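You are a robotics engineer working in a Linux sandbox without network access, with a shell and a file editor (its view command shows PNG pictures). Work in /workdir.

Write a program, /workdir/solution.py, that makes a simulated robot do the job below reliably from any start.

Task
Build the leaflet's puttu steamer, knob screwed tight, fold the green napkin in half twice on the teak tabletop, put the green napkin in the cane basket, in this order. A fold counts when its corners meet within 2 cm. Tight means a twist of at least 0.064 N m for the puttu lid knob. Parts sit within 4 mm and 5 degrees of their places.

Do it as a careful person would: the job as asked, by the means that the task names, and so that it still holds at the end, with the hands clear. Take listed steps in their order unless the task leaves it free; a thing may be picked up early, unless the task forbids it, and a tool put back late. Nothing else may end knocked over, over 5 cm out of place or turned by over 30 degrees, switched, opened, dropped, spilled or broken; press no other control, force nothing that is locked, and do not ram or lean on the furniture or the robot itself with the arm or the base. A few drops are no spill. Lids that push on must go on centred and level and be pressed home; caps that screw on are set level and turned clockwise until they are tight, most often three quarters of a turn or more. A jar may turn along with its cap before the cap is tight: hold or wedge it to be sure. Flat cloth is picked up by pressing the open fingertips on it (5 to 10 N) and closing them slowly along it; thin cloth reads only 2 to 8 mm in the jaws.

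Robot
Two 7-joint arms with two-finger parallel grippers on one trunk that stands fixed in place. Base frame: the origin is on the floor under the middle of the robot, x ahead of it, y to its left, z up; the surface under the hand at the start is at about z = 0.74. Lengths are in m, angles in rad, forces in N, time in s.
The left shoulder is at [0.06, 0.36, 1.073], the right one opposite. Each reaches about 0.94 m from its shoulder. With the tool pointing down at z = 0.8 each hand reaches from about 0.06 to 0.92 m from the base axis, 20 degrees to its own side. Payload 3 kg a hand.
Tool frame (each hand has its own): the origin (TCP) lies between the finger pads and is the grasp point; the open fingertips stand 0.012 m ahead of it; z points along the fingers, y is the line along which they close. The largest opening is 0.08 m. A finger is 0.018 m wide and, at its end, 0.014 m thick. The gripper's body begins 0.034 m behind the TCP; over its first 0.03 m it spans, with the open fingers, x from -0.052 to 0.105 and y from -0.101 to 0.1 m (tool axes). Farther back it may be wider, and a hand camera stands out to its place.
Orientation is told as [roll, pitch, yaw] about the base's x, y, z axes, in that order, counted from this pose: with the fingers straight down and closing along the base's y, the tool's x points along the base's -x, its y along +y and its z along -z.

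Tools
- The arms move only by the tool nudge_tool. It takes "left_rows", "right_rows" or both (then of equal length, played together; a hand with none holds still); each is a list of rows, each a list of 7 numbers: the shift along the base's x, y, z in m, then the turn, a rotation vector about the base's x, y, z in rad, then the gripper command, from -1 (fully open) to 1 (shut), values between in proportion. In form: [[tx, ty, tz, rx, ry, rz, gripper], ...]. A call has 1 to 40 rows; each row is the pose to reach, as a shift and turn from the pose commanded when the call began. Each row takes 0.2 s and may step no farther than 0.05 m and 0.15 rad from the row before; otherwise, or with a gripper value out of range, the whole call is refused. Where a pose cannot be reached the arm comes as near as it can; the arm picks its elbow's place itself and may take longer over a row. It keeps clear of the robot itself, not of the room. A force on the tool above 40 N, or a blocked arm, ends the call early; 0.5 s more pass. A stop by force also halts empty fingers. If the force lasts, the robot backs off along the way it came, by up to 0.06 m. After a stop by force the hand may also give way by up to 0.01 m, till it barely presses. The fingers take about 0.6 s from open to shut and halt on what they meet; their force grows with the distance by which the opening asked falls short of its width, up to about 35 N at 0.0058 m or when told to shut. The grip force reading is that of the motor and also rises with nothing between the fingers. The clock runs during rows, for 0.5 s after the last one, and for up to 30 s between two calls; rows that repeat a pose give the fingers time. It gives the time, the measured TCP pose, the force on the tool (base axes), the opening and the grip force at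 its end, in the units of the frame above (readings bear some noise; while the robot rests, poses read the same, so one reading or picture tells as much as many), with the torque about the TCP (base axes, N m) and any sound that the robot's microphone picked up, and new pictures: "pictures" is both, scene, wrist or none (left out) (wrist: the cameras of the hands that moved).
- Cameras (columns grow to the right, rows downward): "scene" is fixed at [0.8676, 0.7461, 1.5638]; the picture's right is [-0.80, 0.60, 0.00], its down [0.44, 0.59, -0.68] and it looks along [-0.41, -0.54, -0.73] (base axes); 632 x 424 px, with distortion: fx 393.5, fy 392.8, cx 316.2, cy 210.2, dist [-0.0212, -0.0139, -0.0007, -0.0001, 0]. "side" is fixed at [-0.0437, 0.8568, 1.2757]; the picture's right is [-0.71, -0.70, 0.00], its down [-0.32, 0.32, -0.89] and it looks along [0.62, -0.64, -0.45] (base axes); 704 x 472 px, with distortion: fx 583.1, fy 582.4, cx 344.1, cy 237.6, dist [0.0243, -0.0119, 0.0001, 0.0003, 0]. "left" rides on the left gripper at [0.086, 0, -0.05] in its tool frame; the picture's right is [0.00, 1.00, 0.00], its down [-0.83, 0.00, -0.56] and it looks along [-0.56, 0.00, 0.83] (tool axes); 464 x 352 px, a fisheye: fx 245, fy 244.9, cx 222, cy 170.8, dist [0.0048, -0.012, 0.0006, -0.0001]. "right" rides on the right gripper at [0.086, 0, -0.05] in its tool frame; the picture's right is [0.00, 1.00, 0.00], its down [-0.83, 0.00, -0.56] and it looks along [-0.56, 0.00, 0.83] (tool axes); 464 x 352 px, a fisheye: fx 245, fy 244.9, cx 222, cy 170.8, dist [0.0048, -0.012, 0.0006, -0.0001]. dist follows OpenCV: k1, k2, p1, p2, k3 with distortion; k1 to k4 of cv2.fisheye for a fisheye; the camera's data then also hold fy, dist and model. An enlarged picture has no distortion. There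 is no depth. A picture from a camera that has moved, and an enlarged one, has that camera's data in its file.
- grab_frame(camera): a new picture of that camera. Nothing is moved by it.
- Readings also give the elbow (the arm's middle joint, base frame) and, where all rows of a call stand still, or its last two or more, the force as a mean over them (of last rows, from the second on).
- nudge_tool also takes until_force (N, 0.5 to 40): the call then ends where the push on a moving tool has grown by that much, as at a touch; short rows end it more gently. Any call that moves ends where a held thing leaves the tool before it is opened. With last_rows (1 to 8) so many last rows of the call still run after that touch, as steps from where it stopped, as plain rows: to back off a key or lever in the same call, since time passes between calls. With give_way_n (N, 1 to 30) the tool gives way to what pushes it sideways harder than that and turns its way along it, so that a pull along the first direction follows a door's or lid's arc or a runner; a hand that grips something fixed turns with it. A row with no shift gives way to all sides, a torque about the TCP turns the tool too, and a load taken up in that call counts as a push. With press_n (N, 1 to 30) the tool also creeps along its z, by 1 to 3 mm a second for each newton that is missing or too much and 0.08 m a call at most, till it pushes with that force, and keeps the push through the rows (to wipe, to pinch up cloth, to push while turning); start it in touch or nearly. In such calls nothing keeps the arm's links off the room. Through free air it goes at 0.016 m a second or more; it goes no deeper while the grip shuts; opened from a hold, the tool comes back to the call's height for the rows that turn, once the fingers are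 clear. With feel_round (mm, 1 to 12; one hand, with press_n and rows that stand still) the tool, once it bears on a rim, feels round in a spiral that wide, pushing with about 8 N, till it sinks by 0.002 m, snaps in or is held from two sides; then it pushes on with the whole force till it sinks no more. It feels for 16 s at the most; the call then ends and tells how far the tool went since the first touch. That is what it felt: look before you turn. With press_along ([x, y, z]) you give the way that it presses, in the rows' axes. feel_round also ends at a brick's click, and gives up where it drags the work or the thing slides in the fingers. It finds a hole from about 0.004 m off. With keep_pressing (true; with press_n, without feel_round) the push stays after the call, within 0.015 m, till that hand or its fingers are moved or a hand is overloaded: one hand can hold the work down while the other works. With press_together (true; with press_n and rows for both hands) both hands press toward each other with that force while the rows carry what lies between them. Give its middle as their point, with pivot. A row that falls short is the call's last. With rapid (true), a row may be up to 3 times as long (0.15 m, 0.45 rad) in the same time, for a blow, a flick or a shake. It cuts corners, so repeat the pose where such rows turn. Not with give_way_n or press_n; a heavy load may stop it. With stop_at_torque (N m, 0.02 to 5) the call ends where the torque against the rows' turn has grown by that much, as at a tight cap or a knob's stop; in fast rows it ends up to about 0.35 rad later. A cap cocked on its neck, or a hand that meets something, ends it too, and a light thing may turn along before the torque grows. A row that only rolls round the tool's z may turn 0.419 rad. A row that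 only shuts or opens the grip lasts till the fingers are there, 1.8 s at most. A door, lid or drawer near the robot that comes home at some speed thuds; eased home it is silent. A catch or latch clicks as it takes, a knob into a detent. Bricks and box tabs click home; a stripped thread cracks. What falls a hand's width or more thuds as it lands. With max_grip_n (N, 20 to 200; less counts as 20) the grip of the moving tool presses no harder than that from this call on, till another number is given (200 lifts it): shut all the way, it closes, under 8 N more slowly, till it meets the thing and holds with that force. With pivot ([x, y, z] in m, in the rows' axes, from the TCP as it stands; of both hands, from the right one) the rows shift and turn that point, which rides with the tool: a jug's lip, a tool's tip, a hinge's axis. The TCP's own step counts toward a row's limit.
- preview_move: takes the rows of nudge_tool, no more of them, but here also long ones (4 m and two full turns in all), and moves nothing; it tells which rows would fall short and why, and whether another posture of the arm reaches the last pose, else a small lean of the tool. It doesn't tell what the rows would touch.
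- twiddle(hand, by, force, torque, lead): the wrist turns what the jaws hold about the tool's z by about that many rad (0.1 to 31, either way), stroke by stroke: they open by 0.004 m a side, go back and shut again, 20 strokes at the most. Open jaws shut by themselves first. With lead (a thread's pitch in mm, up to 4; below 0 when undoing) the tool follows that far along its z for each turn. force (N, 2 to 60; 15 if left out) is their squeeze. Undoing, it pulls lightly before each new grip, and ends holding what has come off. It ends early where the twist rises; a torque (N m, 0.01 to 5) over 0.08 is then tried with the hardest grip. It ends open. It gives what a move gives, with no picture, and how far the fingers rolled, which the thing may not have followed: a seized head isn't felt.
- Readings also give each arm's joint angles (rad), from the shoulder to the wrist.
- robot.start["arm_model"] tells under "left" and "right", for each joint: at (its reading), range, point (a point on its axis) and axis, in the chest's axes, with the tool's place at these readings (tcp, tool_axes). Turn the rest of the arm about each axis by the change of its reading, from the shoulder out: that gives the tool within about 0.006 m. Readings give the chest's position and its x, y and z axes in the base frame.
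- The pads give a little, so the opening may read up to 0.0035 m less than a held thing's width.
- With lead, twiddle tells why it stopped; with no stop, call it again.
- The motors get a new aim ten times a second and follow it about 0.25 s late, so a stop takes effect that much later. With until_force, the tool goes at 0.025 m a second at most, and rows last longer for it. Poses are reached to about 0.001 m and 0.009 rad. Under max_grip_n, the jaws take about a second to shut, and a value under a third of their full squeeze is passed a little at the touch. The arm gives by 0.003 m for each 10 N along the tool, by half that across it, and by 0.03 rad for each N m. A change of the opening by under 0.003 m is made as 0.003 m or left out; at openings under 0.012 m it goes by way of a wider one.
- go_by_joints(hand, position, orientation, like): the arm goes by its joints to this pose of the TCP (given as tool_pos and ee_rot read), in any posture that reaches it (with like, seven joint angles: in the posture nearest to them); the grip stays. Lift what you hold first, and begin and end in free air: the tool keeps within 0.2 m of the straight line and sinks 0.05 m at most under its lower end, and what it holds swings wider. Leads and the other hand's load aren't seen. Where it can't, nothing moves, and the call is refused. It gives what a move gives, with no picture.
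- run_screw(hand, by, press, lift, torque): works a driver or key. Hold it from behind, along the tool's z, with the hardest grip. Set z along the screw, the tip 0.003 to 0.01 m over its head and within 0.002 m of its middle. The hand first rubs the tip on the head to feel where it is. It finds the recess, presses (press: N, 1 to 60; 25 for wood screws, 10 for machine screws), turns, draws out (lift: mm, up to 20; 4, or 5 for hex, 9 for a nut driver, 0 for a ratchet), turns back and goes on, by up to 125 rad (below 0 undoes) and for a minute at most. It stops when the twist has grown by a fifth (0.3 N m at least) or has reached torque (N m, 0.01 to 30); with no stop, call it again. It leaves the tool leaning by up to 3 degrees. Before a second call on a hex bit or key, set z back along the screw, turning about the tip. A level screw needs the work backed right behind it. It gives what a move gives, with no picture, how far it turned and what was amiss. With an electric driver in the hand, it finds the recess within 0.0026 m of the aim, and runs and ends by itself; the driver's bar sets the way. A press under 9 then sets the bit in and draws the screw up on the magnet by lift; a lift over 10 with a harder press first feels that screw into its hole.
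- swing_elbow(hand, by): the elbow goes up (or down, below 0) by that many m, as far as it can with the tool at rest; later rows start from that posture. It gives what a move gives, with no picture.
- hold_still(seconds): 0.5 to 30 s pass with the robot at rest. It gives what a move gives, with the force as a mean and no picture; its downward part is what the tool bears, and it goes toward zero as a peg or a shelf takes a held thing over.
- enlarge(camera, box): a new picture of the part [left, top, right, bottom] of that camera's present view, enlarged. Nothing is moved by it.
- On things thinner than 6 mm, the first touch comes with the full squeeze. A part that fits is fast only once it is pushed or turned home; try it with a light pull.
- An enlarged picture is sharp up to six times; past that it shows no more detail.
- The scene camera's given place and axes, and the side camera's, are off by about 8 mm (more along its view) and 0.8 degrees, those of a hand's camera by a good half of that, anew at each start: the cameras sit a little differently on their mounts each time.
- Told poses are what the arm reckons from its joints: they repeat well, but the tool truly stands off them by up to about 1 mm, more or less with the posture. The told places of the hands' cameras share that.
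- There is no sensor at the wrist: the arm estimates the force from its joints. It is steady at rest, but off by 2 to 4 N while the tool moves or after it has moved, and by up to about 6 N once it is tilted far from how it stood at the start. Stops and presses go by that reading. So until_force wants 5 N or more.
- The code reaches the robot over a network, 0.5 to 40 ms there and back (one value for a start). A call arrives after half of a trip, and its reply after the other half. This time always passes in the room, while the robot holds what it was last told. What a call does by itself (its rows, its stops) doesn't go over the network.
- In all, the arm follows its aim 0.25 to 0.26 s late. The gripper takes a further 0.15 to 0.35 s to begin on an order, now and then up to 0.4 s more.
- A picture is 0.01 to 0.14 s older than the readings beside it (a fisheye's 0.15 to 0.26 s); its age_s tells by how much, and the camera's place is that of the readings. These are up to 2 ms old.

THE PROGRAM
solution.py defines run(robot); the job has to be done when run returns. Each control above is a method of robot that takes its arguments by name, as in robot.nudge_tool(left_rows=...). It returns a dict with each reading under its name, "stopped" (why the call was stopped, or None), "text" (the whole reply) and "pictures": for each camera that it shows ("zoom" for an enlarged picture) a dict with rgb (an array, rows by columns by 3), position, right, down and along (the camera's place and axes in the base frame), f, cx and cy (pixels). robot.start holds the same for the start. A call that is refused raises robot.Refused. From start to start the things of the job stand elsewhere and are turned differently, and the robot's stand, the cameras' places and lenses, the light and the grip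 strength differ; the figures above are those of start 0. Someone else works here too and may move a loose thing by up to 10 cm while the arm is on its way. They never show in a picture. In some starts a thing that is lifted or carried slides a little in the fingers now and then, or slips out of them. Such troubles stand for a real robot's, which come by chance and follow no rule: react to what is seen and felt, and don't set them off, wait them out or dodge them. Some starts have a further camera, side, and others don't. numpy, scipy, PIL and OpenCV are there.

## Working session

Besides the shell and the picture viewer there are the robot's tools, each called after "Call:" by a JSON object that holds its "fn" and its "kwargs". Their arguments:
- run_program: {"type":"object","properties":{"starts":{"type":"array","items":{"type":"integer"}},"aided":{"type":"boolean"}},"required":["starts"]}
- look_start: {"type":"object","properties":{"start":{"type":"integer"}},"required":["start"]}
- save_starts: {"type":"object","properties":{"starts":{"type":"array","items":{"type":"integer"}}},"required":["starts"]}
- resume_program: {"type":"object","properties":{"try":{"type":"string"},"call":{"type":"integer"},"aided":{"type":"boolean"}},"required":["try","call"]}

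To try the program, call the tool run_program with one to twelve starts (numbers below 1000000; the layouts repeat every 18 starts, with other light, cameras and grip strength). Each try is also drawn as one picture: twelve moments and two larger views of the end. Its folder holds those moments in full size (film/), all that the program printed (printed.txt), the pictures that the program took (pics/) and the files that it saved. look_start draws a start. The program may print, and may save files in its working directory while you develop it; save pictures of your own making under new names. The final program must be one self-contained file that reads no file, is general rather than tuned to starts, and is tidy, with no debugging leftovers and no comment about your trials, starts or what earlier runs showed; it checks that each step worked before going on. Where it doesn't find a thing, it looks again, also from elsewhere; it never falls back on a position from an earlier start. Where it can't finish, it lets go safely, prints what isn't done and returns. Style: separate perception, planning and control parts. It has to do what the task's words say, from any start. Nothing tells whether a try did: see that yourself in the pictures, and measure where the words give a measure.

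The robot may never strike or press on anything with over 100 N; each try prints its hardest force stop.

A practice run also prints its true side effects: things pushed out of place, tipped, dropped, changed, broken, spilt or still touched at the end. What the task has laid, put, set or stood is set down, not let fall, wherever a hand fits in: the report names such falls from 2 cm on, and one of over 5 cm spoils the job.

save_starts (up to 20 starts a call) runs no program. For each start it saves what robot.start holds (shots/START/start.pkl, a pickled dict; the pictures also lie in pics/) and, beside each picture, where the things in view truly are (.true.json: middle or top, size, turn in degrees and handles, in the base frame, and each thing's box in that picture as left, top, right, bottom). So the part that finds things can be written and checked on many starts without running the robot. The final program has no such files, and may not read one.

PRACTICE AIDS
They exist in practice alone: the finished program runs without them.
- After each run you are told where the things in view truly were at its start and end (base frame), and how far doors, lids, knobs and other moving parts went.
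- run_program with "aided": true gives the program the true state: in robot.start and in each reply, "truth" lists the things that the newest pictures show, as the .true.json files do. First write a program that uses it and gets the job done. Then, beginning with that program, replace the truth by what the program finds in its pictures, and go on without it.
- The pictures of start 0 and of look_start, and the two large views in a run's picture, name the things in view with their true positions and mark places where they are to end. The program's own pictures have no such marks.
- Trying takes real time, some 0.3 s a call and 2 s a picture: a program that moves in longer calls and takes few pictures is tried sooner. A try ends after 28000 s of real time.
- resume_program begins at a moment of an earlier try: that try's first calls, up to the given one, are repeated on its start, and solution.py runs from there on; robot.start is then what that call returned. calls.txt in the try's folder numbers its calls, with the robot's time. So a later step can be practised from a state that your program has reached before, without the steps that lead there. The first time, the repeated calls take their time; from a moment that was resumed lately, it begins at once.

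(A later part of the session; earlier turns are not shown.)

```bash
cd /workdir && cat src/22_fit.py src/24_room.py src/30_napkin.py
```

```text
# ---------------------------------------------------------------------------
# Perception: fitting models to edges
# ---------------------------------------------------------------------------

FREE = vec(0.02, 0.02, 0.02, 0.5, 0.5, 0.5)
FLAT = vec(0.02, 0.02, 1e-5, 1e-5, 1e-5, 0.2)
MOUNT_SPREAD = vec(0.003, 0.003, 0.007, 0.006, 0.006, 0.008)
EDGE_NOISE = 0.002
ROUGH, FINE = (0.008, 0.006, 0.004, 0.003, 0.002, 0.0015), (0.003, 0.002, 0.0012, 0.0008)


class Edges:
    """The edges that a picture shows near the contour of a model."""

    def __init__(self, model, pose, view, reach, others=()):
        eye = view.camera().p
        points, tangents = model.contour(pose.inverse() @ eye)
        places = pose @ points
        pixels = view.project(places)
        along = view.project(pose @ (points + 0.001 * tangents)) - pixels
        scale = view.pixels_per_metre(places)
        shown = view.sees(pixels) & (norm(along) > 0.0003 * scale)
        for part, at in others:
            shown &= ~part.hides(at.inverse() @ places, at.inverse() @ eye)
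        self.view, self.points, self.scale = view, points[shown], scale[shown]
        self.normals = unit(along[shown])[:, ::-1] * (1, -1)
        span = max(2.0, reach * np.median(self.scale)) if shown.any() else 2.0
        offsets = np.arange(-np.ceil(2 * span) - 3, np.ceil(2 * span) + 4) / 2
        across = pixels[shown, None] + offsets[:, None] * self.normals[:, None]
        beside = 1.5 * unit(along[shown])[:, None]
        profile = sum(sample(view.raw_colours, across + k * beside) for k in (-1, 0, 1)) / 3
        contrast = model.contrast(profile[:, 4:] - profile[:, :-4])
        offsets = offsets[2:-2]
        peak = np.pad((contrast[:, 1:-1] >= contrast[:, :-2]) & (contrast[:, 1:-1] > contrast[:, 2:]), ((0, 0), (1, 1)))
        best = np.argmax(peak * np.sqrt(contrast) * np.exp(-0.5 * (offsets / span) ** 2), axis=1).clip(1, len(offsets) - 2)
        before, top, after = (contrast[np.arange(len(best)), best + k] for k in (-1, 0, 1))
        self.offsets = offsets[best] + 0.25 * np.clip((after - before) / np.maximum(2 * top - before - after, 1e-6), -1, 1)
        self.strengths = peak.any(axis=1) * np.clip((top - 0.03) / 0.12, 0, 1)
        self.found = pixels[shown] + self.offsets[:, None] * self.normals

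    def misses(self, pose, error=None):
        """How far the contour lies off the edges, in metres."""
        return ((self.view.project(pose @ self.points, error) - self.found) * self.normals).sum(axis=1) / self.scale

    @property
    def agreement(self):
        tolerance = np.maximum(0.8, 0.0005 * self.scale)
        return self.strengths * np.exp(-0.5 * (self.offsets / tolerance) ** 2)


def fit(poses, views, reaches, spread=None, others=(), mount=None):
    """Move the models {model: pose} onto the edges in the views; with a mount, find the camera's place as well."""
    start, error = dict(poses), None if mount is None else mount.error
    spreads = np.concatenate([spread if spread is not None else FLAT if isinstance(model, Slab) else FREE for model in poses])
    spreads = spreads if mount is None else np.r_[spreads, MOUNT_SPREAD]
    change = np.zeros(len(spreads))

    def moved(values):
        return {model: pose.nudged(values[6 * i:6 * i + 6]) for i, (model, pose) in enumerate(start.items())}

    for reach in reaches:
        poses = moved(change)
        hiding = [*others, *((model, pose) for model, pose in poses.items() if isinstance(model, Part))]
        found = [(model, Edges(model, pose, view, reach, [h for h in hiding if h[0] is not model]))
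                 for model, pose in poses.items() for view in views]

        def misses(values):
            placed = moved(values)
            return np.concatenate([edges.misses(placed[model], None if mount is None else error + values[-6:]) for model, edges in found])

        miss = misses(change)
        slopes = np.array([misses(change + 1e-5 * step) - miss for step in np.eye(len(change))]).T / 1e-5
        strengths, step = np.concatenate([edges.strengths for _, edges in found]), np.zeros(len(change))
        for _ in range(4):
            weights = strengths / (1 + ((miss + slopes @ step) / (0.25 * reach)) ** 2) / EDGE_NOISE ** 2
            step = -np.linalg.solve(slopes.T * weights @ slopes + np.diag(spreads ** -2.0), slopes.T * weights @ miss + change / spreads ** 2)
        change += step
        if mount is not None:
            mount.error = error + change[-6:]
    return moved(change)


def agreement(model, pose, views, others=()):
    """The share of the model's contour that the pictures bear out."""
    marks = np.concatenate([Edges(model, pose, view, 0.001, others).agreement for view in views])
    return marks.sum() / (len(marks) + 8)


# ---------------------------------------------------------------------------
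# Perception: the table and what stands on it
# ---------------------------------------------------------------------------

@dataclass
class Room:
    """The table's front edge (x), its ends (y), and where the things on it are."""
    front: float = 0.2
    ends: tuple = (-1.0, 1.0)
    board: Pose = None
    basket: Pose = None
    leaflet: Pose = None
    napkin: np.ndarray = field(default_factory=lambda: np.empty((0, 3)))
    parts: dict = field(default_factory=dict)

    def on_board(self, points, margin=0.0):
        return np.zeros(points.shape[:-1], bool) if self.board is None else BOARD.covers(self.board.inverse() @ points, margin)

    def in_basket(self, points, margin=0.0):
        return np.zeros(points.shape[:-1], bool) if self.basket is None else BASKET.covers(self.basket.inverse() @ points, margin)

    def floor(self, points):
        """The height of what a thing would stand on."""
        return TABLE + BOARD.size[2] * self.on_board(points) + BASKET_FLOOR * self.in_basket(points)

    def obstacles(self, without=()):
        """Points on everything that stands up from the table."""
        clouds = [pose @ part.surface for part, pose in self.parts.items() if part not in without] + [np.empty((0, 3))]
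        if self.basket is not None:
            clouds.append(self.basket @ subdivided(BASKET.corners, 0.006)[0])
        if self.leaflet is not None:
            x, y = (grid.ravel() for grid in np.meshgrid(np.linspace(0, 1, 45), np.linspace(-0.5, 0.5, 36)))
            clouds.append(self.leaflet @ np.c_[LEAFLET_DEPTH * x, LEAFLET_WIDTH * y, LEAFLET_HEIGHT * (1 - np.abs(2 * x - 1))])
        return np.concatenate(clouds)

    def is_open_table(self, points, margin=0.0):
        """Whether the points lie over the table and before the leaflet."""
        inside = (points[..., 0] > self.front + margin) & (points[..., 1] > self.ends[0] + margin) & (points[..., 1] < self.ends[1] - margin)
        if self.leaflet is None:
            return inside
        local = self.leaflet.inverse() @ points
        return inside & ((local[..., 0] < -margin) | (np.abs(local[..., 1]) > LEAFLET_WIDTH / 2 + margin))


def colour_cast(view):
    """How far the camera shows the teak, which fills most of the picture, off its true colour."""
    colours = view.raw_colours[(view.hidden == 0) & (view.raw_colours[..., WARMTH] > LEAST_WARMTH)]
    return (np.median(colours, axis=0) - TEAK) * (0, 1, 1)


def whole_table(view, height=TABLE):
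    return Plan(view, (0.1, -1.0), (1.1, 1.1), height, 0.002)


def find_slab(slab, view, least, most):
    """The pose of the board or the basket: the patch of warm colour with a yellowness between least and most."""
    plan = whole_table(view, TABLE + slab.size[2])
    yellowness = cv2.GaussianBlur(plan.yellowness, (0, 0), 1.5)
    mask = plan.seen & (plan.warmth > LEAST_WARMTH) & (least < yellowness) & (yellowness < most)
    mask = largest_patch(plan.morph(plan.morph(mask, cv2.MORPH_OPEN, 0.014), cv2.MORPH_CLOSE, 0.02))
    if mask.sum() * plan.step ** 2 < 0.35 * slab.size[0] * slab.size[1]:
        raise StepFailed(f"the {slab.name} is not in sight")
    pose = bounding_rectangle(plan.outline(mask))[0]
    return fit({slab: Pose(at_height(pose.p, TABLE), pose.R)}, [view], (0.03, 0.02, 0.012, 0.008, 0.005))[slab]


def find_board(view):
    return find_slab(BOARD, view, 0.34, 2.0)


def find_basket(view):
    return find_slab(BASKET, view, 0.09, 0.34)


def find_leaflet(plan, front, ends):
    """The middle of the leaflet's front foot, with x toward its back."""
    x, y = plan.grid[..., 0], plan.grid[..., 1]
    pale = plan.seen & (plan.warmth < LEAST_WARMTH) & (plan.yellowness < 0.2)
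    pale &= (x > front + 0.3) & (x < front + 0.7) & (y > ends[0]) & (y < ends[1] - 0.02)
    mask = largest_patch(plan.morph(pale, cv2.MORPH_OPEN, 0.03))
    if mask.sum() * plan.step ** 2 < 0.012:
        return None
    hull = cv2.convexHull((1000 * plan.outline(mask)[:, :2]).astype(np.float32))
    corners = np.pad(cv2.approxPolyDP(hull, 8, True)[:, 0] / 1000, ((0, 0), (0, 1)), constant_values=TABLE)
    feet = [(a, b) for a, b in zip(corners, np.roll(corners, 1, axis=0)) if unit(b - a)[1] > 0.9]
    if not feet:
        return None
    first, last = max(feet, key=lambda foot: norm(foot[1] - foot[0]))
    foot = Pose(first, turn(UP * (heading(last - first) - np.pi / 2)))
    local = foot.inverse() @ plan.grid[plan.morph(pale, cv2.MORPH_OPEN, 0.006) & plan.morph(mask, cv2.MORPH_DILATE, 0.06)]
    ends = local[local[:, 0] < 0.012, 1]
    inner_end = ends.min() + LEAFLET_WIDTH / 2 if abs(first[1]) < abs(last[1]) else ends.max() - LEAFLET_WIDTH / 2
    return Pose(foot @ vec(0, inner_end, 0), foot.R)


def find_room(view):
    plan = whole_table(view)
    top = largest_patch(plan.morph(plan.seen & (plan.warmth > 0.8 * LEAST_WARMTH), cv2.MORPH_OPEN, 0.01))
    if top.mean() < 0.1:
        raise StepFailed("the table is not in sight")
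    columns = top.sum(axis=0) * plan.step > 0.1
    front = plan.low[0] + plan.step * np.percentile(top.argmax(axis=0)[columns], 30)
    ends = tuple(plan.grid[0, columns, 1][[0, -1]])
    return Room(front, ends, find_board(view), find_basket(view), find_leaflet(plan, front, ends))


# ---------------------------------------------------------------------------
# Perception: finding the steamer's parts
# ---------------------------------------------------------------------------

GOOD_MATCH = 0.42


def greyness(view):
    return np.clip((LEAST_WARMTH + 0.1 - view.colours[..., WARMTH]) / 0.2, 0, 1)


def resting_turns(part, upright):
    """The ways in which the part can lie on a level surface."""
    if upright:
        return [np.eye(3)]
    return [turn(vec(np.pi, 0, 0))] + [turn(toward(angle) * part.side_tilt) for angle in np.arange(16) * np.pi / 8]


def likely_poses(part, views, room, upright, others, count=3):
    """The resting poses, over the whole table, at which the part's main rim best parts grey from warm colour."""
    x, y = np.meshgrid(np.arange(room.front, room.front + 0.65, 0.004), np.arange(*room.ends, 0.004))
    spots = np.c_[x.ravel(), y.ravel(), np.zeros(x.size)]
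    spots = spots[room.is_open_table(spots)]
    radius, height = part.body.rims[0]
    greys = [greyness(view) * (view.colours[..., YELLOWNESS] < 0.25) for view in views]

    def shade(points):
        """The mean greyness of rows of points, and the number of views that see them."""
        pixels = [view.project(points) for view in views]
        seen = np.array([view.sees(at) for view, at in zip(views, pixels)])
        values = np.array([sample(grey, at) for grey, at in zip(greys, pixels)])
        return (values * seen).sum(axis=(0, 2)) / (seen.sum(axis=(0, 2)) + 0.1), seen.mean(axis=2).sum(axis=0)

    found, spotted = [], {}
    for R in resting_turns(part, upright):
        rise = round((R @ (UP * height))[2] - (part.body.surface @ R.T)[:, 2].min(), 3)
        if rise not in spotted:
            centres = spots + np.outer(room.floor(spots) + rise, UP)
            grey, seen = shade(centres[:, None])
            spotted[rise] = centres[(grey > 0.45) & (seen > len(views) / 2)]
        centres = spotted[rise]
        for other_part, at in others:
            centres = centres[~other_part.contains(at.inverse() @ centres, 0.008)]
        inner, outer = (shade(centres[:, None] + ring(r, 0, 16) @ R.T)[0] for r in (radius - 0.004, radius + 0.005))
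        found += [(inner[i] - 0.7 * outer[i], centres[i], R) for i in np.argsort(0.7 * outer - inner)[:200]]
    chosen = []
    for _, centre, R in sorted(found, key=lambda entry: -entry[0]):
        if all(norm(centre - pose @ (UP * height)) > radius / 2 or angle_between(R[:, 2], pose.axis) > 0.6 for pose in chosen):
            chosen.append(Pose(centre - R @ (UP * height), R))
        if len(chosen) == count * (1 if upright else 3):
            break
    return chosen


def with_handle(part, pose, views):
    """The pose turned about the part's axis to where its dark handle is."""
    if part.handle is None:
        return pose
    poses = [pose @ Pose(np.zeros(3), turn(UP * angle)) for angle in np.arange(120) * np.pi / 60]
    rods = np.array([at @ HANDLE_FRAME @ np.outer(np.linspace(0.052, 0.088, 8), UP) for at in poses])
    colours = np.array([sample(view.colours, view.project(rods)) for view in views])
    return poses[np.argmin((colours[..., BRIGHTNESS] + 2 * colours[..., WARMTH].clip(0, LEAST_WARMTH + 0.2)).mean(axis=(0, 2)))]


def refine(part, pose, views, others=()):
    """The pose that fits the pictures best near the given one, and how well it fits."""
    bare = replace(part, handle=None)
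    pose = fit({bare: pose}, views, ROUGH, others=others)[bare]
    pose = fit({part: with_handle(part, pose, views)}, views, FINE, others=others)[part]
    return pose, agreement(part, pose, views, others)


def find_part(part, views, room):
    others = [(known, pose) for known, pose in room.parts.items() if known is not part]
    best = (None, 0.0)
    for upright in (True, False):
        for guess in likely_poses(part, views, room, upright, others):
            pose, match = refine(part, guess, views, others)
            lowest = (pose @ part.surface)[:, 2].min()
            if match > best[1] and TABLE - 0.008 < lowest < TABLE + 0.02:
                best = (pose, match)
        if best[1] > GOOD_MATCH and part is not KNOB:
            break
    return best


# ---------------------------------------------------------------------------
# Perception: the napkin
# ---------------------------------------------------------------------------

NAPKIN_SIDE = 0.36
PLAID_STRIPE, PLAID_MARGINS = 0.011, (0.025, 0.035)
OUTLINE_STEP = 0.002


@dataclass(frozen=True, eq=False)
class Tip:
    """A point of the outline that sticks out, the two edges that leave it, and how much it looks like a corner."""
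    index: int
    p: np.ndarray
    edges: np.ndarray
    likeness: float

    @property
    def inward(self):
        return unit(self.edges.sum(axis=0))


def is_green(plan):
    return plan.morph(plan.seen & (plan.yellowness > 0.35) & (plan.warmth < 0.3), cv2.MORPH_OPEN, 0.003)


def napkin_patch(plan):
    body = largest_patch(plan.morph(is_green(plan), cv2.MORPH_CLOSE, 0.021))
    if body.sum() * plan.step ** 2 < 0.004:
        raise StepFailed("the napkin is not in sight")
    return body


def evenly_spaced(loop, spacing):
    loop = ndimage.gaussian_filter1d(loop, 1.0, axis=0, mode="wrap")
    loop = np.r_[loop, loop[:1]]
    along = np.r_[0, np.cumsum(norm(np.diff(loop, axis=0)))]
    return np.stack([np.interp(np.arange(0, along[-1], spacing), along, values) for values in loop.T], axis=1)


class Napkin:
    """The napkin as it lies; its outline runs anticlockwise."""

    def __init__(self, plan, front):
        self.plan = plan
        body = napkin_patch(plan)
        cloth = plan.seen & (plan.warmth < LEAST_WARMTH) & plan.morph(body, cv2.MORPH_DILATE, 0.025) & (body | (plan.grid[..., 0] > front + 0.004))
        self.mask = largest_patch(plan.morph(cloth, cv2.MORPH_OPEN, 0.003) | body)
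        self.share = self.mask.sum() * plan.step ** 2 / NAPKIN_SIDE ** 2
        self.whole = not (plan.morph(self.mask, cv2.MORPH_DILATE, 0.007) & ~np.pad(plan.seen[1:-1, 1:-1], 1)).any()
        self.stripes = np.clip(1.25 - 1.5 * plan.yellowness / np.percentile(plan.yellowness[body], 65), 0, 1) * self.mask
        self.outline = evenly_spaced(plan.outline(self.mask), OUTLINE_STEP)
        self.middle = plan.grid[self.mask].mean(axis=0)
        self.tangents = unit(np.roll(self.outline, -6, axis=0) - np.roll(self.outline, 6, axis=0))

    def run(self, index, steps):
        return np.take(self.outline, index + np.asarray(steps), axis=0, mode="wrap")

    def tips(self):
        ahead, behind = np.roll(self.outline, -12, axis=0) - self.outline, np.roll(self.outline, 12, axis=0) - self.outline
        sharpness = np.where(np.cross(ahead, behind)[:, 2] > 0, (unit(ahead) * unit(behind)).sum(axis=1), -1)
        peaks = (sharpness > -0.85) & (sharpness == ndimage.maximum_filter1d(sharpness, 17, mode="wrap"))
        return [self.tip_at(i) for i in np.flatnonzero(peaks)]

    def tip_at(self, index):
        runs = [self.run(index, way * np.arange(3, 24)) for way in (1, -1)]
        edges = np.array([unit(run[-8:].mean(axis=0) - run[:8].mean(axis=0)) for run in runs])
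        first, second = (run.mean(axis=0) for run in runs)
        meeting = first + edges[0] * np.linalg.lstsq(edges.T, second - first, rcond=None)[0][0]
        point = meeting if norm(meeting - self.outline[index]) < 0.006 else self.outline[index]
        return Tip(index, point, edges, self.corner_likeness(point, edges))

    def corner_likeness(self, point, edges):
        """How well the plaid at a tip matches that of a corner which lies flat (1 at best)."""
        u, v = np.meshgrid(*[np.arange(0.003, 0.056, 0.002)] * 2)
        patch = point + u[..., None] * edges[0] + v[..., None] * edges[1]
        stripes, inside = self.plan.at(self.stripes, patch), self.plan.at(self.mask, patch)
        best = 0.0
        for first, second in itertools.product(np.arange(0.021, 0.039, 0.002), repeat=2):
            pattern = np.maximum(np.abs(u - first) < PLAID_STRIPE / 2, np.abs(v - second) < PLAID_STRIPE / 2)
            best = max(best, np.corrcoef(pattern.ravel(), stripes.ravel() + 1e-9 * u.ravel())[0, 1])
        return best * inside.mean() * np.clip(2 - 2 * abs(edges[0] @ edges[1]) / 0.8, 0, 1)

    def hem_likeness(self):
        """For each point of the outline, how clearly a stripe runs along it as it does along a hem (1 at best)."""
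        depths = np.arange(0.006, 0.056, 0.002)
        across = self.plan.at(self.stripes, self.outline[:, None] + depths[:, None] * np.cross(UP, self.tangents)[:, None])
        across = ndimage.median_filter(across, size=(17, 1), mode="wrap")
        return np.max([across[:, np.abs(depths - margin) < 0.0035].mean(axis=1) - 2 * across[:, np.abs(depths - margin) > 0.009].mean(axis=1)
                       for margin in np.arange(0.021, 0.039, 0.002)], axis=0)

    def hem_length(self, tip, way):
        """How many steps the outline goes on as a hem from a corner, anticlockwise (way 1) or clockwise (-1)."""
        steps = np.arange(20, int(NAPKIN_SIDE / OUTLINE_STEP))
        likeness = np.take(self.hem_likeness, tip.index + way * steps, mode="wrap")
        bend = np.take(self.tangents, tip.index + way * steps, axis=0, mode="wrap") @ (way * tip.edges[(1 - way) // 2])
        return steps[np.argmax(np.cumsum(np.where(np.minimum.accumulate(bend) > 0.5, np.where(likeness > 0.3, 1, -1.5), -9)))]

    def corners(self):
        """The four corners, anticlockwise, if the napkin lies spread out with no hem turned over."""
        for tips in itertools.combinations([tip for tip in self.tips if tip.likeness > 0.7], 4):
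            places = np.array([tip.p for tip in tips])
            sides = norm(places - np.roll(places, 1, axis=0))
            if self.share > 0.88 and (sides > NAPKIN_SIDE - 0.03).all() and (sides < NAPKIN_SIDE + 0.012).all():
                return places
        return None

    def middle_between(self, first, last):
        """The middle of the full-length edge from first to last (anticlockwise), going by the stripes where all are seen."""
        length, along = norm(last - first), unit(last - first)
        places = np.arange(0, length, 0.001)
        band = first + places[:, None, None] * along + np.arange(0.006, 0.04, 0.002)[:, None] * np.cross(UP, along)
        profile = ndimage.gaussian_filter1d(np.percentile(self.plan.at(self.stripes, band), 30, axis=1), 3)
        stripes = places[signal.find_peaks(profile, height=0.4, distance=25)[0]]
        if len(stripes) != 7:
            return (first + last) / 2
        lead = np.clip((stripes[0] - (length - stripes[-1])) / 2, -0.005, 0.005)
        return first + along * (stripes[3] - lead)
```

```bash
cd /workdir && cat src/40_kinematics.py src/42_clearance.py src/44_grasps.py
```

```text
# ---------------------------------------------------------------------------
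# Planning: reach
# ---------------------------------------------------------------------------

class ArmModel:
    """Forward and inverse kinematics of one arm, for many poses at once."""

    def __init__(self, model, chest):
        self.reference = np.array(model["at"])
        self.low, self.high = np.array(model["range"]).T
        self.points = chest @ np.array(model["point"])
        self.axes = unit(np.array(model["axis"]) @ chest.R.T)
        self.tool = chest @ Pose(np.array(model["tcp"]), Rotation.from_matrix(np.array(model["tool_axes"]).T).as_matrix())
        self.shoulder = self.points[0]
        self.handed = np.sign(self.axes[0, 2])

    def azimuth(self, point):
        return heading(point - self.shoulder)

    def forward(self, joints):
        """Tool places, tool axes, and the joints' points and axes for rows of joint angles."""
        count = len(joints)
        R, p = np.tile(np.eye(3), (count, 1, 1)), np.zeros((count, 3))
        points, axes = np.empty((count, 7, 3)), np.empty((count, 7, 3))
        for j in range(7):
            points[:, j], axes[:, j] = R @ self.points[j] + p, R @ self.axes[j]
            R = R @ turn(np.outer(joints[:, j] - self.reference[j], self.axes[j]))
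            p = points[:, j] - R @ self.points[j]
        return R @ self.tool.p + p, R @ self.tool.R, points, axes

    def solve(self, poses):
        """Elbow-up joint angles for the poses, and how far each keeps from the joints' ends (rad)."""
        goal_p, goal_R = np.array([q.p for q in poses]), np.array([q.R for q in poses])
        wrist = goal_p - 0.2 * goal_R[:, :, 2] - self.shoulder
        azimuth = np.arctan2(wrist[:, 1], wrist[:, 0])
        yaw = np.arctan2(-goal_R[:, 1, 0] - goal_R[:, 0, 1], goal_R[:, 1, 1] - goal_R[:, 0, 0])
        middle = (self.low + self.high) / 2
        joints = np.tile(vec(0, 0.4, 0, 2.0, 0, 0.75, 0), (len(poses), 1))
        joints[:, 0] = self.handed * azimuth
        joints[:, 6] = middle[6] + wrap(self.handed * (azimuth - yaw) - middle[6])
        for step in range(30):
            p, R, points, axes = self.forward(joints)
            error = np.c_[goal_p - p, 0.3 * turn_vector(goal_R @ R.transpose(0, 2, 1))]
            J = np.concatenate([np.cross(axes, p[:, None] - points), 0.3 * axes], axis=2)
            J[:, 2] *= 0.0 if step < 22 else 0.5
            change = (J @ np.linalg.solve(J.transpose(0, 2, 1) @ J + 3e-4 * np.eye(6), error[..., None]))[..., 0]
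            change *= np.minimum(1.0, 0.4 / np.maximum(np.abs(change).max(axis=1), 1e-9))[:, None]
            joints = np.clip(joints + change, self.low, self.high)
        room = np.minimum(joints - self.low, self.high - joints)
        room[:, 3] = np.minimum(self.high[3] - joints[:, 3], (joints[:, 3] - 0.55) / 2)
        return joints, np.where(norm(error) < 0.002, room.min(axis=1), -norm(error))

    def yaw(self, joints):
        """About how far the tool is turned round the vertical, counting whole turns."""
        return self.handed * (joints[..., 0] - joints[..., 6])


# ---------------------------------------------------------------------------
# Planning: room for the hand and the arm
# ---------------------------------------------------------------------------

ARM_BALLS = 8


def hand_boxes(opening):
    """The gripper as boxes (low corner, high corner) in the tool frame; the four of the fingers come first."""
    half = opening / 2
    boxes = []
    for side in (-1, 1):
        boxes.append([(-0.009, side * half, -0.008), (0.009, side * (half + 0.014), FINGERTIP)])
        boxes.append([(-0.011, side * half, -0.034), (0.011, side * (half + 0.027), -0.008)])
    boxes += [[(-0.03, -0.102, -0.11), (0.03, 0.102, -0.034)], [(-0.053, -0.04, -0.11), (0.107, 0.04, -0.034)],
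              [(-0.06, -0.06, -0.25), (0.06, 0.06, -0.11)]]
    return np.sort(np.array(boxes), axis=1)


def hand_clearance(poses, boxes, points, most=0.03):
    """For each pose, the least distance from the boxes to the points."""
    room = np.full(len(poses), most)
    middles, halves = boxes.mean(axis=1).astype(np.float32), (np.diff(boxes, axis=1)[:, 0] / 2).astype(np.float32)
    for i, pose in enumerate(poses):
        local = ((points - pose.p) @ pose.R).astype(np.float32)
        local = local[((local > boxes[:, 0].min(axis=0) - most) & (local < boxes[:, 1].max(axis=0) + most)).all(axis=1)]
        if len(local):
            outside = np.abs(local[:, None] - middles) - halves
            room[i] = min(most, (norm(np.maximum(outside, 0)) + np.minimum(outside.max(axis=2), 0)).min())
    return room


def arm_balls(arm, joints):
    """The arm from the elbow to the fingers as balls, the hand's last: centres for each row of joint angles, and radii."""
    p, R, points, axes = arm.forward(joints)
    elbow, wrist, side = points[:, 3], points[:, 4], axes[:, 5]
    balls = [(wrist + share * (elbow - wrist), 0.075) for share in (0.25, 0.5, 0.75, 1.0)]
    balls += [(wrist + way * side, 0.062) for way in (-0.05, 0.05)]
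    balls += [(p + R @ vec(*place), radius) for *place, radius in (
        (0, 0, -0.24, 0.055), (0, 0, -0.18, 0.055), (0, 0.035, -0.125, 0.05), (0, -0.035, -0.125, 0.05),
        (0, 0, -0.07, 0.038), (0, 0.07, -0.07, 0.038), (0, -0.07, -0.07, 0.038), (0.086, 0, -0.055, 0.026),
        (0, 0.03, -0.012, 0.022), (0, -0.03, -0.012, 0.022))]
    return np.stack([centre for centre, _ in balls], axis=1), np.array([radius for _, radius in balls])


def gap_between(first, second):
    """The least gap between two sets of balls, row by row."""
    (a, a_radii), (b, b_radii) = first, second
    return (norm(a[:, :, None] - b[:, None]) - a_radii[:, None] - b_radii).min(axis=(1, 2))


class Space:
    """Judges hand poses by their ease: 1 where there is room to spare, below 0 where the pose cannot be taken."""

    def __init__(self, arms, room, without=()):
        self.arms, self.room = arms, room
        self.points = room.obstacles(without)
        self.tree = cKDTree(self.points)

    def hand_room(self, poses, opening, most=0.03):
        boxes = hand_boxes(opening)
        corners = np.array([corner for box in boxes[4:] for corner in itertools.product(*box.T)])
        corners = np.array([pose @ corners for pose in poses])
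        return np.minimum(hand_clearance(poses, boxes, self.points, most), (corners[..., 2] - self.room.floor(corners)).min(axis=1))

    def arm_room(self, hand, joints):
        centres, radii = arm_balls(self.arms[hand], joints)
        to_shelf = np.maximum(self.room.front + SHELF_SETBACK - centres[..., 0], SHELF_UNDERSIDE - centres[..., 2])
        to_things = np.minimum(self.tree.query(centres, distance_upper_bound=0.15)[0], centres[..., 2] - TABLE)
        return (np.minimum(to_shelf, to_things) - radii)[:, :ARM_BALLS].min(axis=1)

    def ease(self, hand, poses, opening, berth=0.012):
        """The ease of each pose, and the joint angles for it."""
        joints, margin = self.arms[hand].solve(poses)
        ease = np.minimum((margin - 0.02) / 0.15, self.arm_room(hand, joints) / 0.03).clip(None, 1)
        open_ones = np.flatnonzero(ease > 0)
        if len(open_ones):
            room = self.hand_room([poses[i] for i in open_ones], opening, berth + 0.002)
            ease[open_ones] = np.minimum(ease[open_ones], (room - 0.002) / berth)
        return ease, joints

    def mutual_ease(self, joints):
        """The ease that the two arms leave each other, for rows of joint angles {hand: rows}."""
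        return ((gap_between(*(arm_balls(self.arms[hand], joints[hand]) for hand in HANDS)) + 0.04) / 0.05).clip(None, 1)

    def path_ease(self, paths, opening):
        """The least ease along the paths {hand: poses}, which are to be followed without a change of posture."""
        solved = {hand: self.ease(hand, path, opening) for hand, path in paths.items()}
        joints = {hand: rows for hand, (_, rows) in solved.items()}
        if max(np.abs(np.diff(rows, axis=0)).max() for rows in joints.values()) > 1.5:
            return -1.0
        return min([ease.min() for ease, _ in solved.values()] + ([self.mutual_ease(joints).min()] if len(paths) == 2 else []))

    def relaxed(self, hand, pose, least_lean=0.0):
        """The pose leaned so that the wrist is within easy reach and before the shelf; the higher the hand, the more it may lean."""
        shoulder = self.arms[hand].shoulder
        outward = level(pose.p - shoulder)
        wrist = shoulder + unit(outward) * np.clip(norm(outward), 0.36, 0.7 - 0.35 * max(0.0, pose.p[2] - 1.0))
        if pose.p[2] > SHELF_UNDERSIDE - 0.42:
            wrist[0] = min(wrist[0], self.room.front + SHELF_SETBACK - 0.14)
        lean = level(pose.p - wrist) / 0.22
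        most = np.clip(4 * (pose.p[2] - TABLE - 0.04), least_lean, 0.55)
        return pose.nudged(np.r_[0, 0, 0, np.cross(unit(lean), UP) * min(norm(lean), most)])

    def lifted(self, hand, pose, height):
        """The pose raised to at least that height, and kept off the shoulder, where the arm could not fold enough."""
        rise = max(0.0, height - pose.p[2])
        outward = level(pose.p - 0.2 * pose.axis - self.arms[hand].shoulder)
        return pose.shifted(UP * rise + unit(outward) * np.clip(0.33 - norm(outward), 0, rise / 2))

    def route(self, hand, start, goal, opening, load=0.0):
        """The lowest poses over start and goal between which the arm can swing by its joints; load hangs under the TCP."""
        arm, routes = self.arms[hand], []
        for height in np.arange(0.88, 1.2, 0.06) + load:
            ends = [self.lifted(hand, pose, height) for pose in (start, goal)]
            joints, margins = arm.solve(ends)
            between = np.linspace(*joints, 14)[1:-1]
            poses = [Pose(p, R) for p, R in zip(*arm.forward(between)[:2])]
            below = np.array([pose.p - UP * load for pose in poses])
            room = min(self.arm_room(hand, between).min(), self.hand_room(poses, opening, 0.05).min(), self.tree.query(below)[0].min() - load / 2)
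            routes.append((min(room, 0.04) - (margins[1] < 0) - 0.5 * (margins[0] < 0), ends))
            if routes[-1][0] >= 0.04:
                break
        return max(routes, key=lambda route: route[0])[1]


# ---------------------------------------------------------------------------
# Planning: where to look from
# ---------------------------------------------------------------------------

LOOKER = "left"
ALL_ROUND = np.arange(24) * np.pi / 12
CAMERA_MOUNT = vec(0.086, 0.0, -0.05)
CAMERA_SLANT = np.radians(34.2)


def viewpoint(point, distance, yaw, elevation, above_axis=0.2):
    """The tool pose from which the hand camera sees the point a little above its axis, clear of the fingers."""
    R = turn(UP * yaw) @ turn(vec(0, elevation - np.pi / 2 + CAMERA_SLANT - above_axis, 0)) @ FINGERS_DOWN
    sight = vec(-np.sin(CAMERA_SLANT - above_axis), 0, np.cos(CAMERA_SLANT - above_axis))
    return Pose(point - R @ (distance * sight + CAMERA_MOUNT), R)


def sight_angles(tool, points):
    """The angles (to the right, downward) at which the hand camera sees the points."""
    local = (tool.inverse() @ points - CAMERA_MOUNT) @ turn(vec(0, -CAMERA_SLANT, 0))
    off_axis = np.arctan2(norm(local[:, :2]), local[:, 2])
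    return unit(local[:, 1::-1] * (1, -1)) * off_axis[:, None]


def share_in_sight(tool, points):
    right, down = sight_angles(tool, points).T
    return np.mean((np.abs(right) < 0.85) & (down > -0.67) & (down < 0.28))


def plan_look(space, joints, points, distances, elevations, yaws):
    """The easiest pose from which the looking hand sees the points; joints are its present angles."""
    middle = (points.min(axis=0) + points.max(axis=0)) / 2
    options = list(itertools.product(enumerate(distances), enumerate(elevations), yaws))
    poses = [viewpoint(middle, distance, yaw, elevation) for (_, distance), (_, elevation), yaw in options]
    ease, angles = space.ease(LOOKER, poses, FULL_OPENING, 0.025)
    ranks = np.array([first + second for (first, _), (second, _), _ in options])
    shown = np.array([share_in_sight(pose, points) for pose in poses])
    score = np.where(ease > 0, np.minimum(ease, 0.7) + 3 * shown - 0.1 * ranks - 0.03 * np.abs(angles - joints).max(axis=1), -np.inf)
    if not np.isfinite(score.max()):
        raise StepFailed(f"there is no place from which to look at {np.round(middle, 2)}")
    return poses[np.argmax(score)]


# ---------------------------------------------------------------------------
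# Planning: the steamer's place and the grasps of its parts
# ---------------------------------------------------------------------------

BUILDER = LOOKER


def building_site(space):
    """A level spot for the steamer that leaves room to take each part and, later, to fold the napkin."""
    room = space.room
    x, y = (grid.ravel() for grid in np.meshgrid(room.front + np.arange(0.1, 0.36, 0.01), room.board.p[1] + np.arange(-0.04, 0.34, 0.01)))
    spots = np.c_[x, y, np.zeros(len(x))]
    spots[:, 2] = room.floor(spots)
    reach = norm((spots - space.arms[BUILDER].shoulder)[:, :2])
    apart = cKDTree(room.obstacles([POT])[:, :2]).query(spots[:, :2])[0]
    even = room.on_board(spots, -0.058) | ~room.on_board(spots, 0.065)
    merit = np.min([(apart - 0.065) / 0.07, (reach - 0.33) / 0.08, (0.72 - reach) / 0.1, np.ones(len(spots))], axis=0)
    merit = np.where(even & room.is_open_table(spots, 0.09) & (merit > 0), merit + 3 * (y - room.board.p[1]).clip(None, 0.2) + apart, -np.inf)
    if not np.isfinite(merit.max()):
        raise StepFailed("there is no room to build the steamer")
    return spots[np.argmax(merit)]
```

```bash
cd /workdir && cat src/46_lays.py
```

```text
# ---------------------------------------------------------------------------
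# Planning: hanging the napkin up and laying it down
# ---------------------------------------------------------------------------

PINCH_OPENING = 0.05
TOUCH_HEIGHT = 0.013
NARROWEST_SPAN = 0.134


@dataclass(frozen=True, eq=False)
class Hang:
    """A way to hang the napkin from one or two pinches.

    Each pinch is a level pose with y along the ridge that it raises and x toward the side that is to lead
    when the cloth is laid; of two pinches the first lies on the +y side. Span, length and width are those
    of the hanging cloth; with slack above 0 the span is uncertain by so much and has to be felt out.
    """
    pinches: tuple
    span: float
    length: float
    width: float
    slack: float = 0.0
    drag: float = 0.05
    lean: float = 0.0
    flipped: bool = False
    parting: float = PINCH_OPENING

    def reversed(self):
        """The same hang with the other face leading."""
        return replace(self, pinches=tuple(pinch @ frame(np.zeros(3), np.pi) for pinch in self.pinches[::-1]), flipped=not self.flipped)

    @property
    def sides(self):
        return (1, -1) if len(self.pinches) == 2 else (0,)

    @property
    def edge(self):
        if len(self.pinches) == 1:
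            return self.pinches[0]
        first, second = self.pinches
        return frame((first.p + second.p) / 2, heading(first.p - second.p) - np.pi / 2)

    @property
    def footprint(self):
        x, y = np.meshgrid(np.linspace(-self.length, 0.015, 9), np.linspace(-0.5, 0.5, 9))
        taper = 1.0 if len(self.pinches) == 2 else np.interp(-x / self.length, (0, 0.6, 1), (0.2, 1, 0.2))
        return np.c_[x.ravel(), (y * taper).ravel() * self.width, np.zeros(x.size)]

    @property
    def descent(self):
        """The places of the held edge, in the frame where it ends, as the cloth is drawn out and down."""
        length, drag = self.length, self.drag
        return np.array([(-length - drag - 0.03, 0, length + 0.055), (-length - drag + 0.01, 0, length), (-0.55 * length - 0.7 * drag, 0, 0.72 * length),
                         (-0.2 * length - 0.4 * drag, 0, 0.36 * length), (0, 0, 0.035), (0, 0, TOUCH_HEIGHT + 0.004)])


@dataclass(frozen=True, eq=False)
class Carry:
    """A hang with its hands {hand: (pinch number, yaw)}, the frame where the held edge ends, and the turn to there."""
    space: Space
    hang: Hang
    grips: dict
    end: Pose = None
    sweep: float = 0.0

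    @property
    def picks(self):
        return {hand: self.hang.pinches[i] @ Pose(UP * TOUCH_HEIGHT, pointing_down(yaw)) for hand, (i, yaw) in self.grips.items()}

    def hands(self, edge, span):
        return {hand: self.space.relaxed(hand, edge @ Pose(vec(0, self.hang.sides[i] * span / 2, 0), pointing_down(yaw)), self.hang.lean)
                for hand, (i, yaw) in self.grips.items()}

    def hoist(self, span):
        """The hands' paths from the pinches to where the cloth hangs ready to be laid."""
        edge, top = self.hang.edge, self.end @ self.hang.descent[0]
        clear = at_height(edge.p, max(edge.p[2] + 0.1, top[2] - 0.03))
        count = int(max(abs(self.sweep) / 0.3, norm(top - clear) / 0.15)) + 1
        stops = [{hand: pick.raised(0.05) for hand, pick in self.picks.items()}, self.hands(Pose((edge.p + 2 * clear) / 3, edge.R), span)]
        stops += [self.hands(frame(clear + share * (top - clear), heading(edge.R[:, 0]) + share * self.sweep), span)
                  for share in np.linspace(0, 1, count + 1)]
        return {hand: [stop[hand] for stop in stops] for hand in self.grips}

    def lay(self, span):
        stops = [self.hands(Pose(self.end @ place, self.end.R), span) for place in self.hang.descent]
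        return {hand: [stop[hand] for stop in stops] for hand in self.grips}


def on_floor(room, point, angle):
    return frame(at_height(point, room.floor(point)), angle)


def is_even_ground(room, pinch):
    """Whether both fingertips of a pinch bear on one and the same surface."""
    tips = pinch @ np.array(list(itertools.product((-0.042, 0.042), (-0.011, 0.011), (0,))))
    return np.ptp(room.floor(tips)) == 0 and room.is_open_table(pinch.p, 0.012)


def table_lays(hang, room, on_teak):
    """Frames where the held edge may end so that the cloth lies free on the table, with a merit for each."""
    lane = room.basket.p[1] + (room.board.p[1] - room.basket.p[1]) / 2
    x, y, angles = (grid.ravel() for grid in np.meshgrid(room.front + np.arange(0.1, 0.36, 0.015), lane + np.arange(-0.15, 0.35, 0.02),
                                                         np.arange(48) * np.pi / 24))
    turns = turn(np.outer(angles, UP))
    ends = np.c_[x, y, np.full(len(x), TABLE)] + turns[:, :, 0] * hang.length / 2
    rim = hang.footprint[np.pad(np.zeros((7, 7), bool), 1, constant_values=True).ravel()]
    covered = ends[:, None] + rim @ turns.transpose(0, 2, 1)
    free = room.is_open_table(covered, 0.008).all(axis=1) & ~room.in_basket(covered, 0.008).any(axis=1)
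    for pose in room.parts.values():
        free &= norm((covered - pose.p)[..., :2]).min(axis=1) > 0.09
    ends, turns, covered = ends[free], turns[free], covered[free]
    swept = covered - turns[:, None, :, 0] * hang.drag
    merit = -3 * room.on_board(covered, 0.02).mean(axis=1) - 3 * room.in_basket(swept, 0.01).mean(axis=1)
    merit -= 0.3 * room.in_basket(covered, 0.03).any(axis=1) + 0.3 * ~room.is_open_table(covered, 0.025).all(axis=1)
    if on_teak:
        merit[room.on_board(covered, 0.012).any(axis=1)] = -np.inf
    return [(Pose(end, R), value) for end, R, value in zip(ends, turns, merit) if np.isfinite(value)]


def thinned(lays, count):
    """So many of the lays, spread over all headings, the better ones first."""
    groups = {}
    for lay in sorted(lays, key=lambda lay: -lay[1] - 0.3 * np.sin(9973 * lay[0].p.sum())):
        groups.setdefault(round(heading(lay[0].R[:, 0]), 2), []).append(lay)
    return [lay for row in itertools.zip_longest(*groups.values()) for lay in row if lay][:count]


def grip_choices(space, hang):
    """The ways to put the hands on the pinches, with the ease of each."""
    for hands in itertools.permutations(HANDS, len(hang.pinches)):
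        for yaws in itertools.product((-np.pi / 2, np.pi / 2), repeat=len(hands)):
            grips = {hand: (i, yaw) for i, (hand, yaw) in enumerate(zip(hands, yaws))}
            inward = sum(side * yaw > 0 for side, yaw in zip(hang.sides, yaws))
            picks = Carry(space, hang, grips).picks
            if len(hands) == 2 and (min(hang.span, norm(picks["left"].p - picks["right"].p)) < NARROWEST_SPAN - 0.002 + 0.07 * inward
                                    or unit(picks["left"].p - picks["right"].p)[1] < -0.3):
                continue
            ease = space.path_ease({hand: [pick, pick.raised(0.08)] for hand, pick in picks.items()}, PINCH_OPENING)
            if ease > 0:
                yield grips, ease


def plan_carry(space, hang, lays, sequel=None):
    """The best way to carry the hang to one of the lays, or None; sequel rates a lay by what is to follow it."""
    if not all(is_even_ground(space.room, pinch) for pinch in hang.pinches):
        return None
    choices = list(grip_choices(space, hang))
    lays = thinned(lays(), 260) if choices else []
    if not lays:
        return None
    ends, merits = [end for end, _ in lays], np.array([merit for _, merit in lays])
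    merits = merits + (sequel(ends) if sequel else 0)

    @functools.cache
    def judged(hand, i, yaw):
        alone = Carry(space, hang, {hand: (i, yaw)})
        (low, joints), (high, high_joints) = (space.ease(hand, [alone.hands(Pose(end @ place, end.R), hang.span)[hand] for end in ends], hang.parting)
                                              for place in (UP * TOUCH_HEIGHT, hang.descent[0]))
        return np.minimum(low, high), joints, high_joints

    ranked = []
    for grips, pick_ease in choices:
        rated = {hand: judged(hand, *grip) for hand, grip in grips.items()}
        ease = np.min([values[0] for values in rated.values()], axis=0)
        if len(grips) == 2:
            ease = np.minimum(ease, space.mutual_ease({hand: values[1] for hand, values in rated.items()}))
        hand, pick = next(iter(Carry(space, hang, grips).picks.items()))
        arm = space.arms[hand]
        rough = arm.yaw(rated[hand][2]) - arm.yaw(arm.solve([pick])[0])
        for i in np.flatnonzero((ease > 0) & np.isfinite(merits)):
            sweep = rough[i] + wrap(heading(ends[i].R[:, 0]) - heading(hang.edge.R[:, 0]) - rough[i])
            ranked.append((merits[i] + ease[i] + pick_ease - 0.1 * abs(sweep), Carry(space, hang, grips, ends[i], sweep)))
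    for _, carry in sorted(ranked, key=lambda entry: -entry[0])[:25]:
        hoist, lay = carry.hoist(hang.span), carry.lay(hang.span)
        if space.path_ease({hand: hoist[hand] + lay[hand] for hand in carry.grips}, 0.0) > 0:
            return carry
    return None


def pinch_pair_ease(space, edges, span):
    """For each edge frame, how easily two hands with their cameras outward could pinch its ends."""
    best = np.full(len(edges), -1.0)
    for sides in ((1, -1), (-1, 1)):
        usable = [i for i, edge in enumerate(edges) if sides[0] * edge.R[1, 1] > -0.1]
        if usable:
            rated = {hand: space.ease(hand, [edges[i] @ Pose(vec(0, side * span / 2, TOUCH_HEIGHT), pointing_down(-side * np.pi / 2)) for i in usable],
                                      PINCH_OPENING) for hand, side in zip(HANDS, sides)}
            ease = np.min([values[0] for values in rated.values()] + [space.mutual_ease({hand: values[1] for hand, values in rated.items()})], axis=0)
            best[usable] = np.maximum(best[usable], ease)
    return best


# ---------------------------------------------------------------------------
# Planning: spreading the napkin
# ---------------------------------------------------------------------------

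HEM_INSET, CORNER_INSET = 0.012, 0.010


def hem_hangs(napkin, room):
    """Hangs from a corner and a second point of its hem, each with a merit."""
    for tip, way in itertools.product(napkin.tips, (1, -1)):
        steps = napkin.hem_length(tip, way)
        if tip.likeness < 0.55 or steps * OUTLINE_STEP < 0.1:
            continue
        along = tip.edges[(1 - way) // 2]
        outward = way * np.cross(along, UP)
        first = on_floor(room, tip.p + CORNER_INSET * along - HEM_INSET * outward, heading(outward))
        ends = [end for end in napkin.tips if end.likeness > 0.5 and 0.3 < way * (end.index - tip.index) % len(napkin.outline) * OUTLINE_STEP < 0.385]
        if ends and steps * OUTLINE_STEP > 0.26:
            end = max(ends, key=lambda end: end.likeness)
            along = -end.edges[(1 + way) // 2]
            outward = way * np.cross(along, UP)
            second = on_floor(room, end.p - CORNER_INSET * along - HEM_INSET * outward, heading(outward))
            pinches = (second, first)[::way]
            yield 2 + tip.likeness + end.likeness, Hang(pinches, norm(first.p - second.p), NAPKIN_SIDE - 0.015, NAPKIN_SIDE, 0.03)
        for back in (0.0, 0.03, 0.07):
            index = tip.index + way * (min(steps, 150) - int(back / OUTLINE_STEP))
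            outward = np.cross(napkin.tangents[(index - 6 * way) % len(napkin.outline)], UP)
            second = on_floor(room, napkin.run(index, 0) - HEM_INSET * outward, heading(outward))
            span = norm(first.p - second.p)
            yield tip.likeness + 3 * span, Hang((second, first)[::way], span, NAPKIN_SIDE, min(span + 0.1, NAPKIN_SIDE), 0.03)


def tip_hangs(napkin, room):
    """Hangs from one tip, which leave a true corner trailing, each with a merit."""
    for tip in napkin.tips:
        pinch = on_floor(room, tip.p + 0.018 * tip.inward, heading(-tip.inward))
        yield 0.5 * tip.likeness + 2 * norm(tip.p - napkin.middle), Hang((pinch,), 0.0, 0.48, 0.24, drag=0.03)


def plan_spreading(space, napkin, shunned):
    """The most promising way to spread the napkin further, with no pinch near the shunned points."""
    hangs = [*hem_hangs(napkin, space.room), *tip_hangs(napkin, space.room)]
    hangs += [(merit - 0.15, hang.reversed()) for merit, hang in hangs]
    hangs += [(merit - 0.3, replace(hang, lean=0.25)) for merit, hang in hangs]
    for _, hang in sorted(hangs, key=lambda entry: -entry[0]):
        if any(norm(pinch.p - point) < 0.01 for pinch in hang.pinches for point in shunned):
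            continue

        def sequel(ends, hang=hang):
            if len(hang.pinches) == 1:
                hems = [[end @ frame(vec(-hang.length + 0.065, side * 0.055, 0), side * np.pi / 4) for end in ends] for side in (1, -1)]
                return sum(pinch_pair_ease(space, [hem @ frame(np.zeros(3), side * np.pi / 2) for hem in row], 0.17).clip(0, 1)
                           for side, row in zip((1, -1), hems))
            return pinch_pair_ease(space, [end @ frame(vec(0.02 - hang.length, 0, 0), 0) for end in ends], hang.span).clip(0, 1)

        carry = plan_carry(space, hang, functools.partial(table_lays, hang, space.room, False), sequel)
        if carry:
            return carry
    raise StepFailed("no part of the napkin can be taken")


# ---------------------------------------------------------------------------
# Planning: folding the napkin and stowing it
# ---------------------------------------------------------------------------

HALF = NAPKIN_SIDE / 2


def crease_hang(room, first, second, insets, width, drag=0.03):
    """The hang from both ends of the line from first to second, which is to become the leading fold."""
    across = unit(level(first - second))
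    pinches = tuple(on_floor(room, end + way * inset * across, heading(across) - np.pi / 2)
                    for end, way, inset in zip((first, second), (-1, 1), insets))
    return Hang(pinches, norm(pinches[0].p - pinches[1].p), HALF - 0.008, width, drag=drag, parting=0.03)


def first_feasible(space, hangs, lays, sequel, what):
    for hang in [variant for hang in hangs for variant in (hang, hang.reversed())]:
        carry = plan_carry(space, hang, functools.partial(lays, hang), sequel)
        if carry:
            return carry
    raise StepFailed(f"the hands have no room to {what}")


def plan_first_fold(space, napkin):
    middles = [napkin.middle_between(*hem) for hem in itertools.pairwise(napkin.corners[[0, 1, 2, 3, 0]])]
    hangs = [crease_hang(space.room, middles[i], middles[i + 2], (0.011, 0.011), NAPKIN_SIDE) for i in (0, 1)]

    def sequel(ends):
        ease = pinch_pair_ease(space, [end @ frame(vec(0.008 - HALF / 2, 0, 0), np.pi / 2) for end in ends], NARROWEST_SPAN)
        return np.where(ease > 0, 2 * ease, -np.inf)

    return first_feasible(space, hangs, lambda hang: table_lays(hang, space.room, True), sequel, "make the first fold")


def plan_second_fold(space, napkin):
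    middle, (length, width) = bounding_rectangle(napkin.outline)
    corners = middle @ (np.array([(1, 1, 0), (-1, 1, 0), (-1, -1, 0), (1, -1, 0)]) * (length / 2, width / 2, 0))
    ends = [napkin.middle_between(*corners[:2]), napkin.middle_between(*corners[2:])]
    inset = min(0.018, (norm(ends[0] - ends[1]) - NARROWEST_SPAN) / 2)

    def sequel(ends):
        ease = pinch_pair_ease(space, [end @ frame(vec(-0.015, 0, 0), 0) for end in ends], NARROWEST_SPAN)
        return np.where(ease > 0, ease, -np.inf)

    hang = crease_hang(space.room, *ends, (inset, inset), HALF)
    return first_feasible(space, [hang], lambda hang: table_lays(hang, space.room, True), sequel, "make the second fold")


def plan_stowing(space, napkin, fold):
    """The carry that takes the folded napkin by its last fold, which lies toward the x of that frame, into the basket."""
    local = fold.inverse() @ napkin.outline
    ends = [fold @ vec(np.percentile(local[:, 0], 88) - 0.022, side, 0) for side in np.percentile(local[:, 1], (90, 10))]
    inset = min(0.018, (norm(ends[0] - ends[1]) - NARROWEST_SPAN) / 2)
    hang = replace(crease_hang(space.room, *ends, (inset, inset), HALF, 0.01), length=HALF - 0.02)
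    floor = space.room.basket.raised(BASKET_FLOOR)
    lays = [(floor @ frame(np.zeros(3), quarter * np.pi / 2 + skew) @ frame(vec(reach, side, 0), 0), -2 * abs(skew) - 10 * abs(side) + 10 * reach)
            for quarter in range(4) for skew in (-0.2, -0.1, 0, 0.1, 0.2) for side in (-0.01, 0, 0.01) for reach in (0.065, 0.075)]
    return first_feasible(space, [hang], lambda hang: lays, None, "put the napkin in the basket")
```

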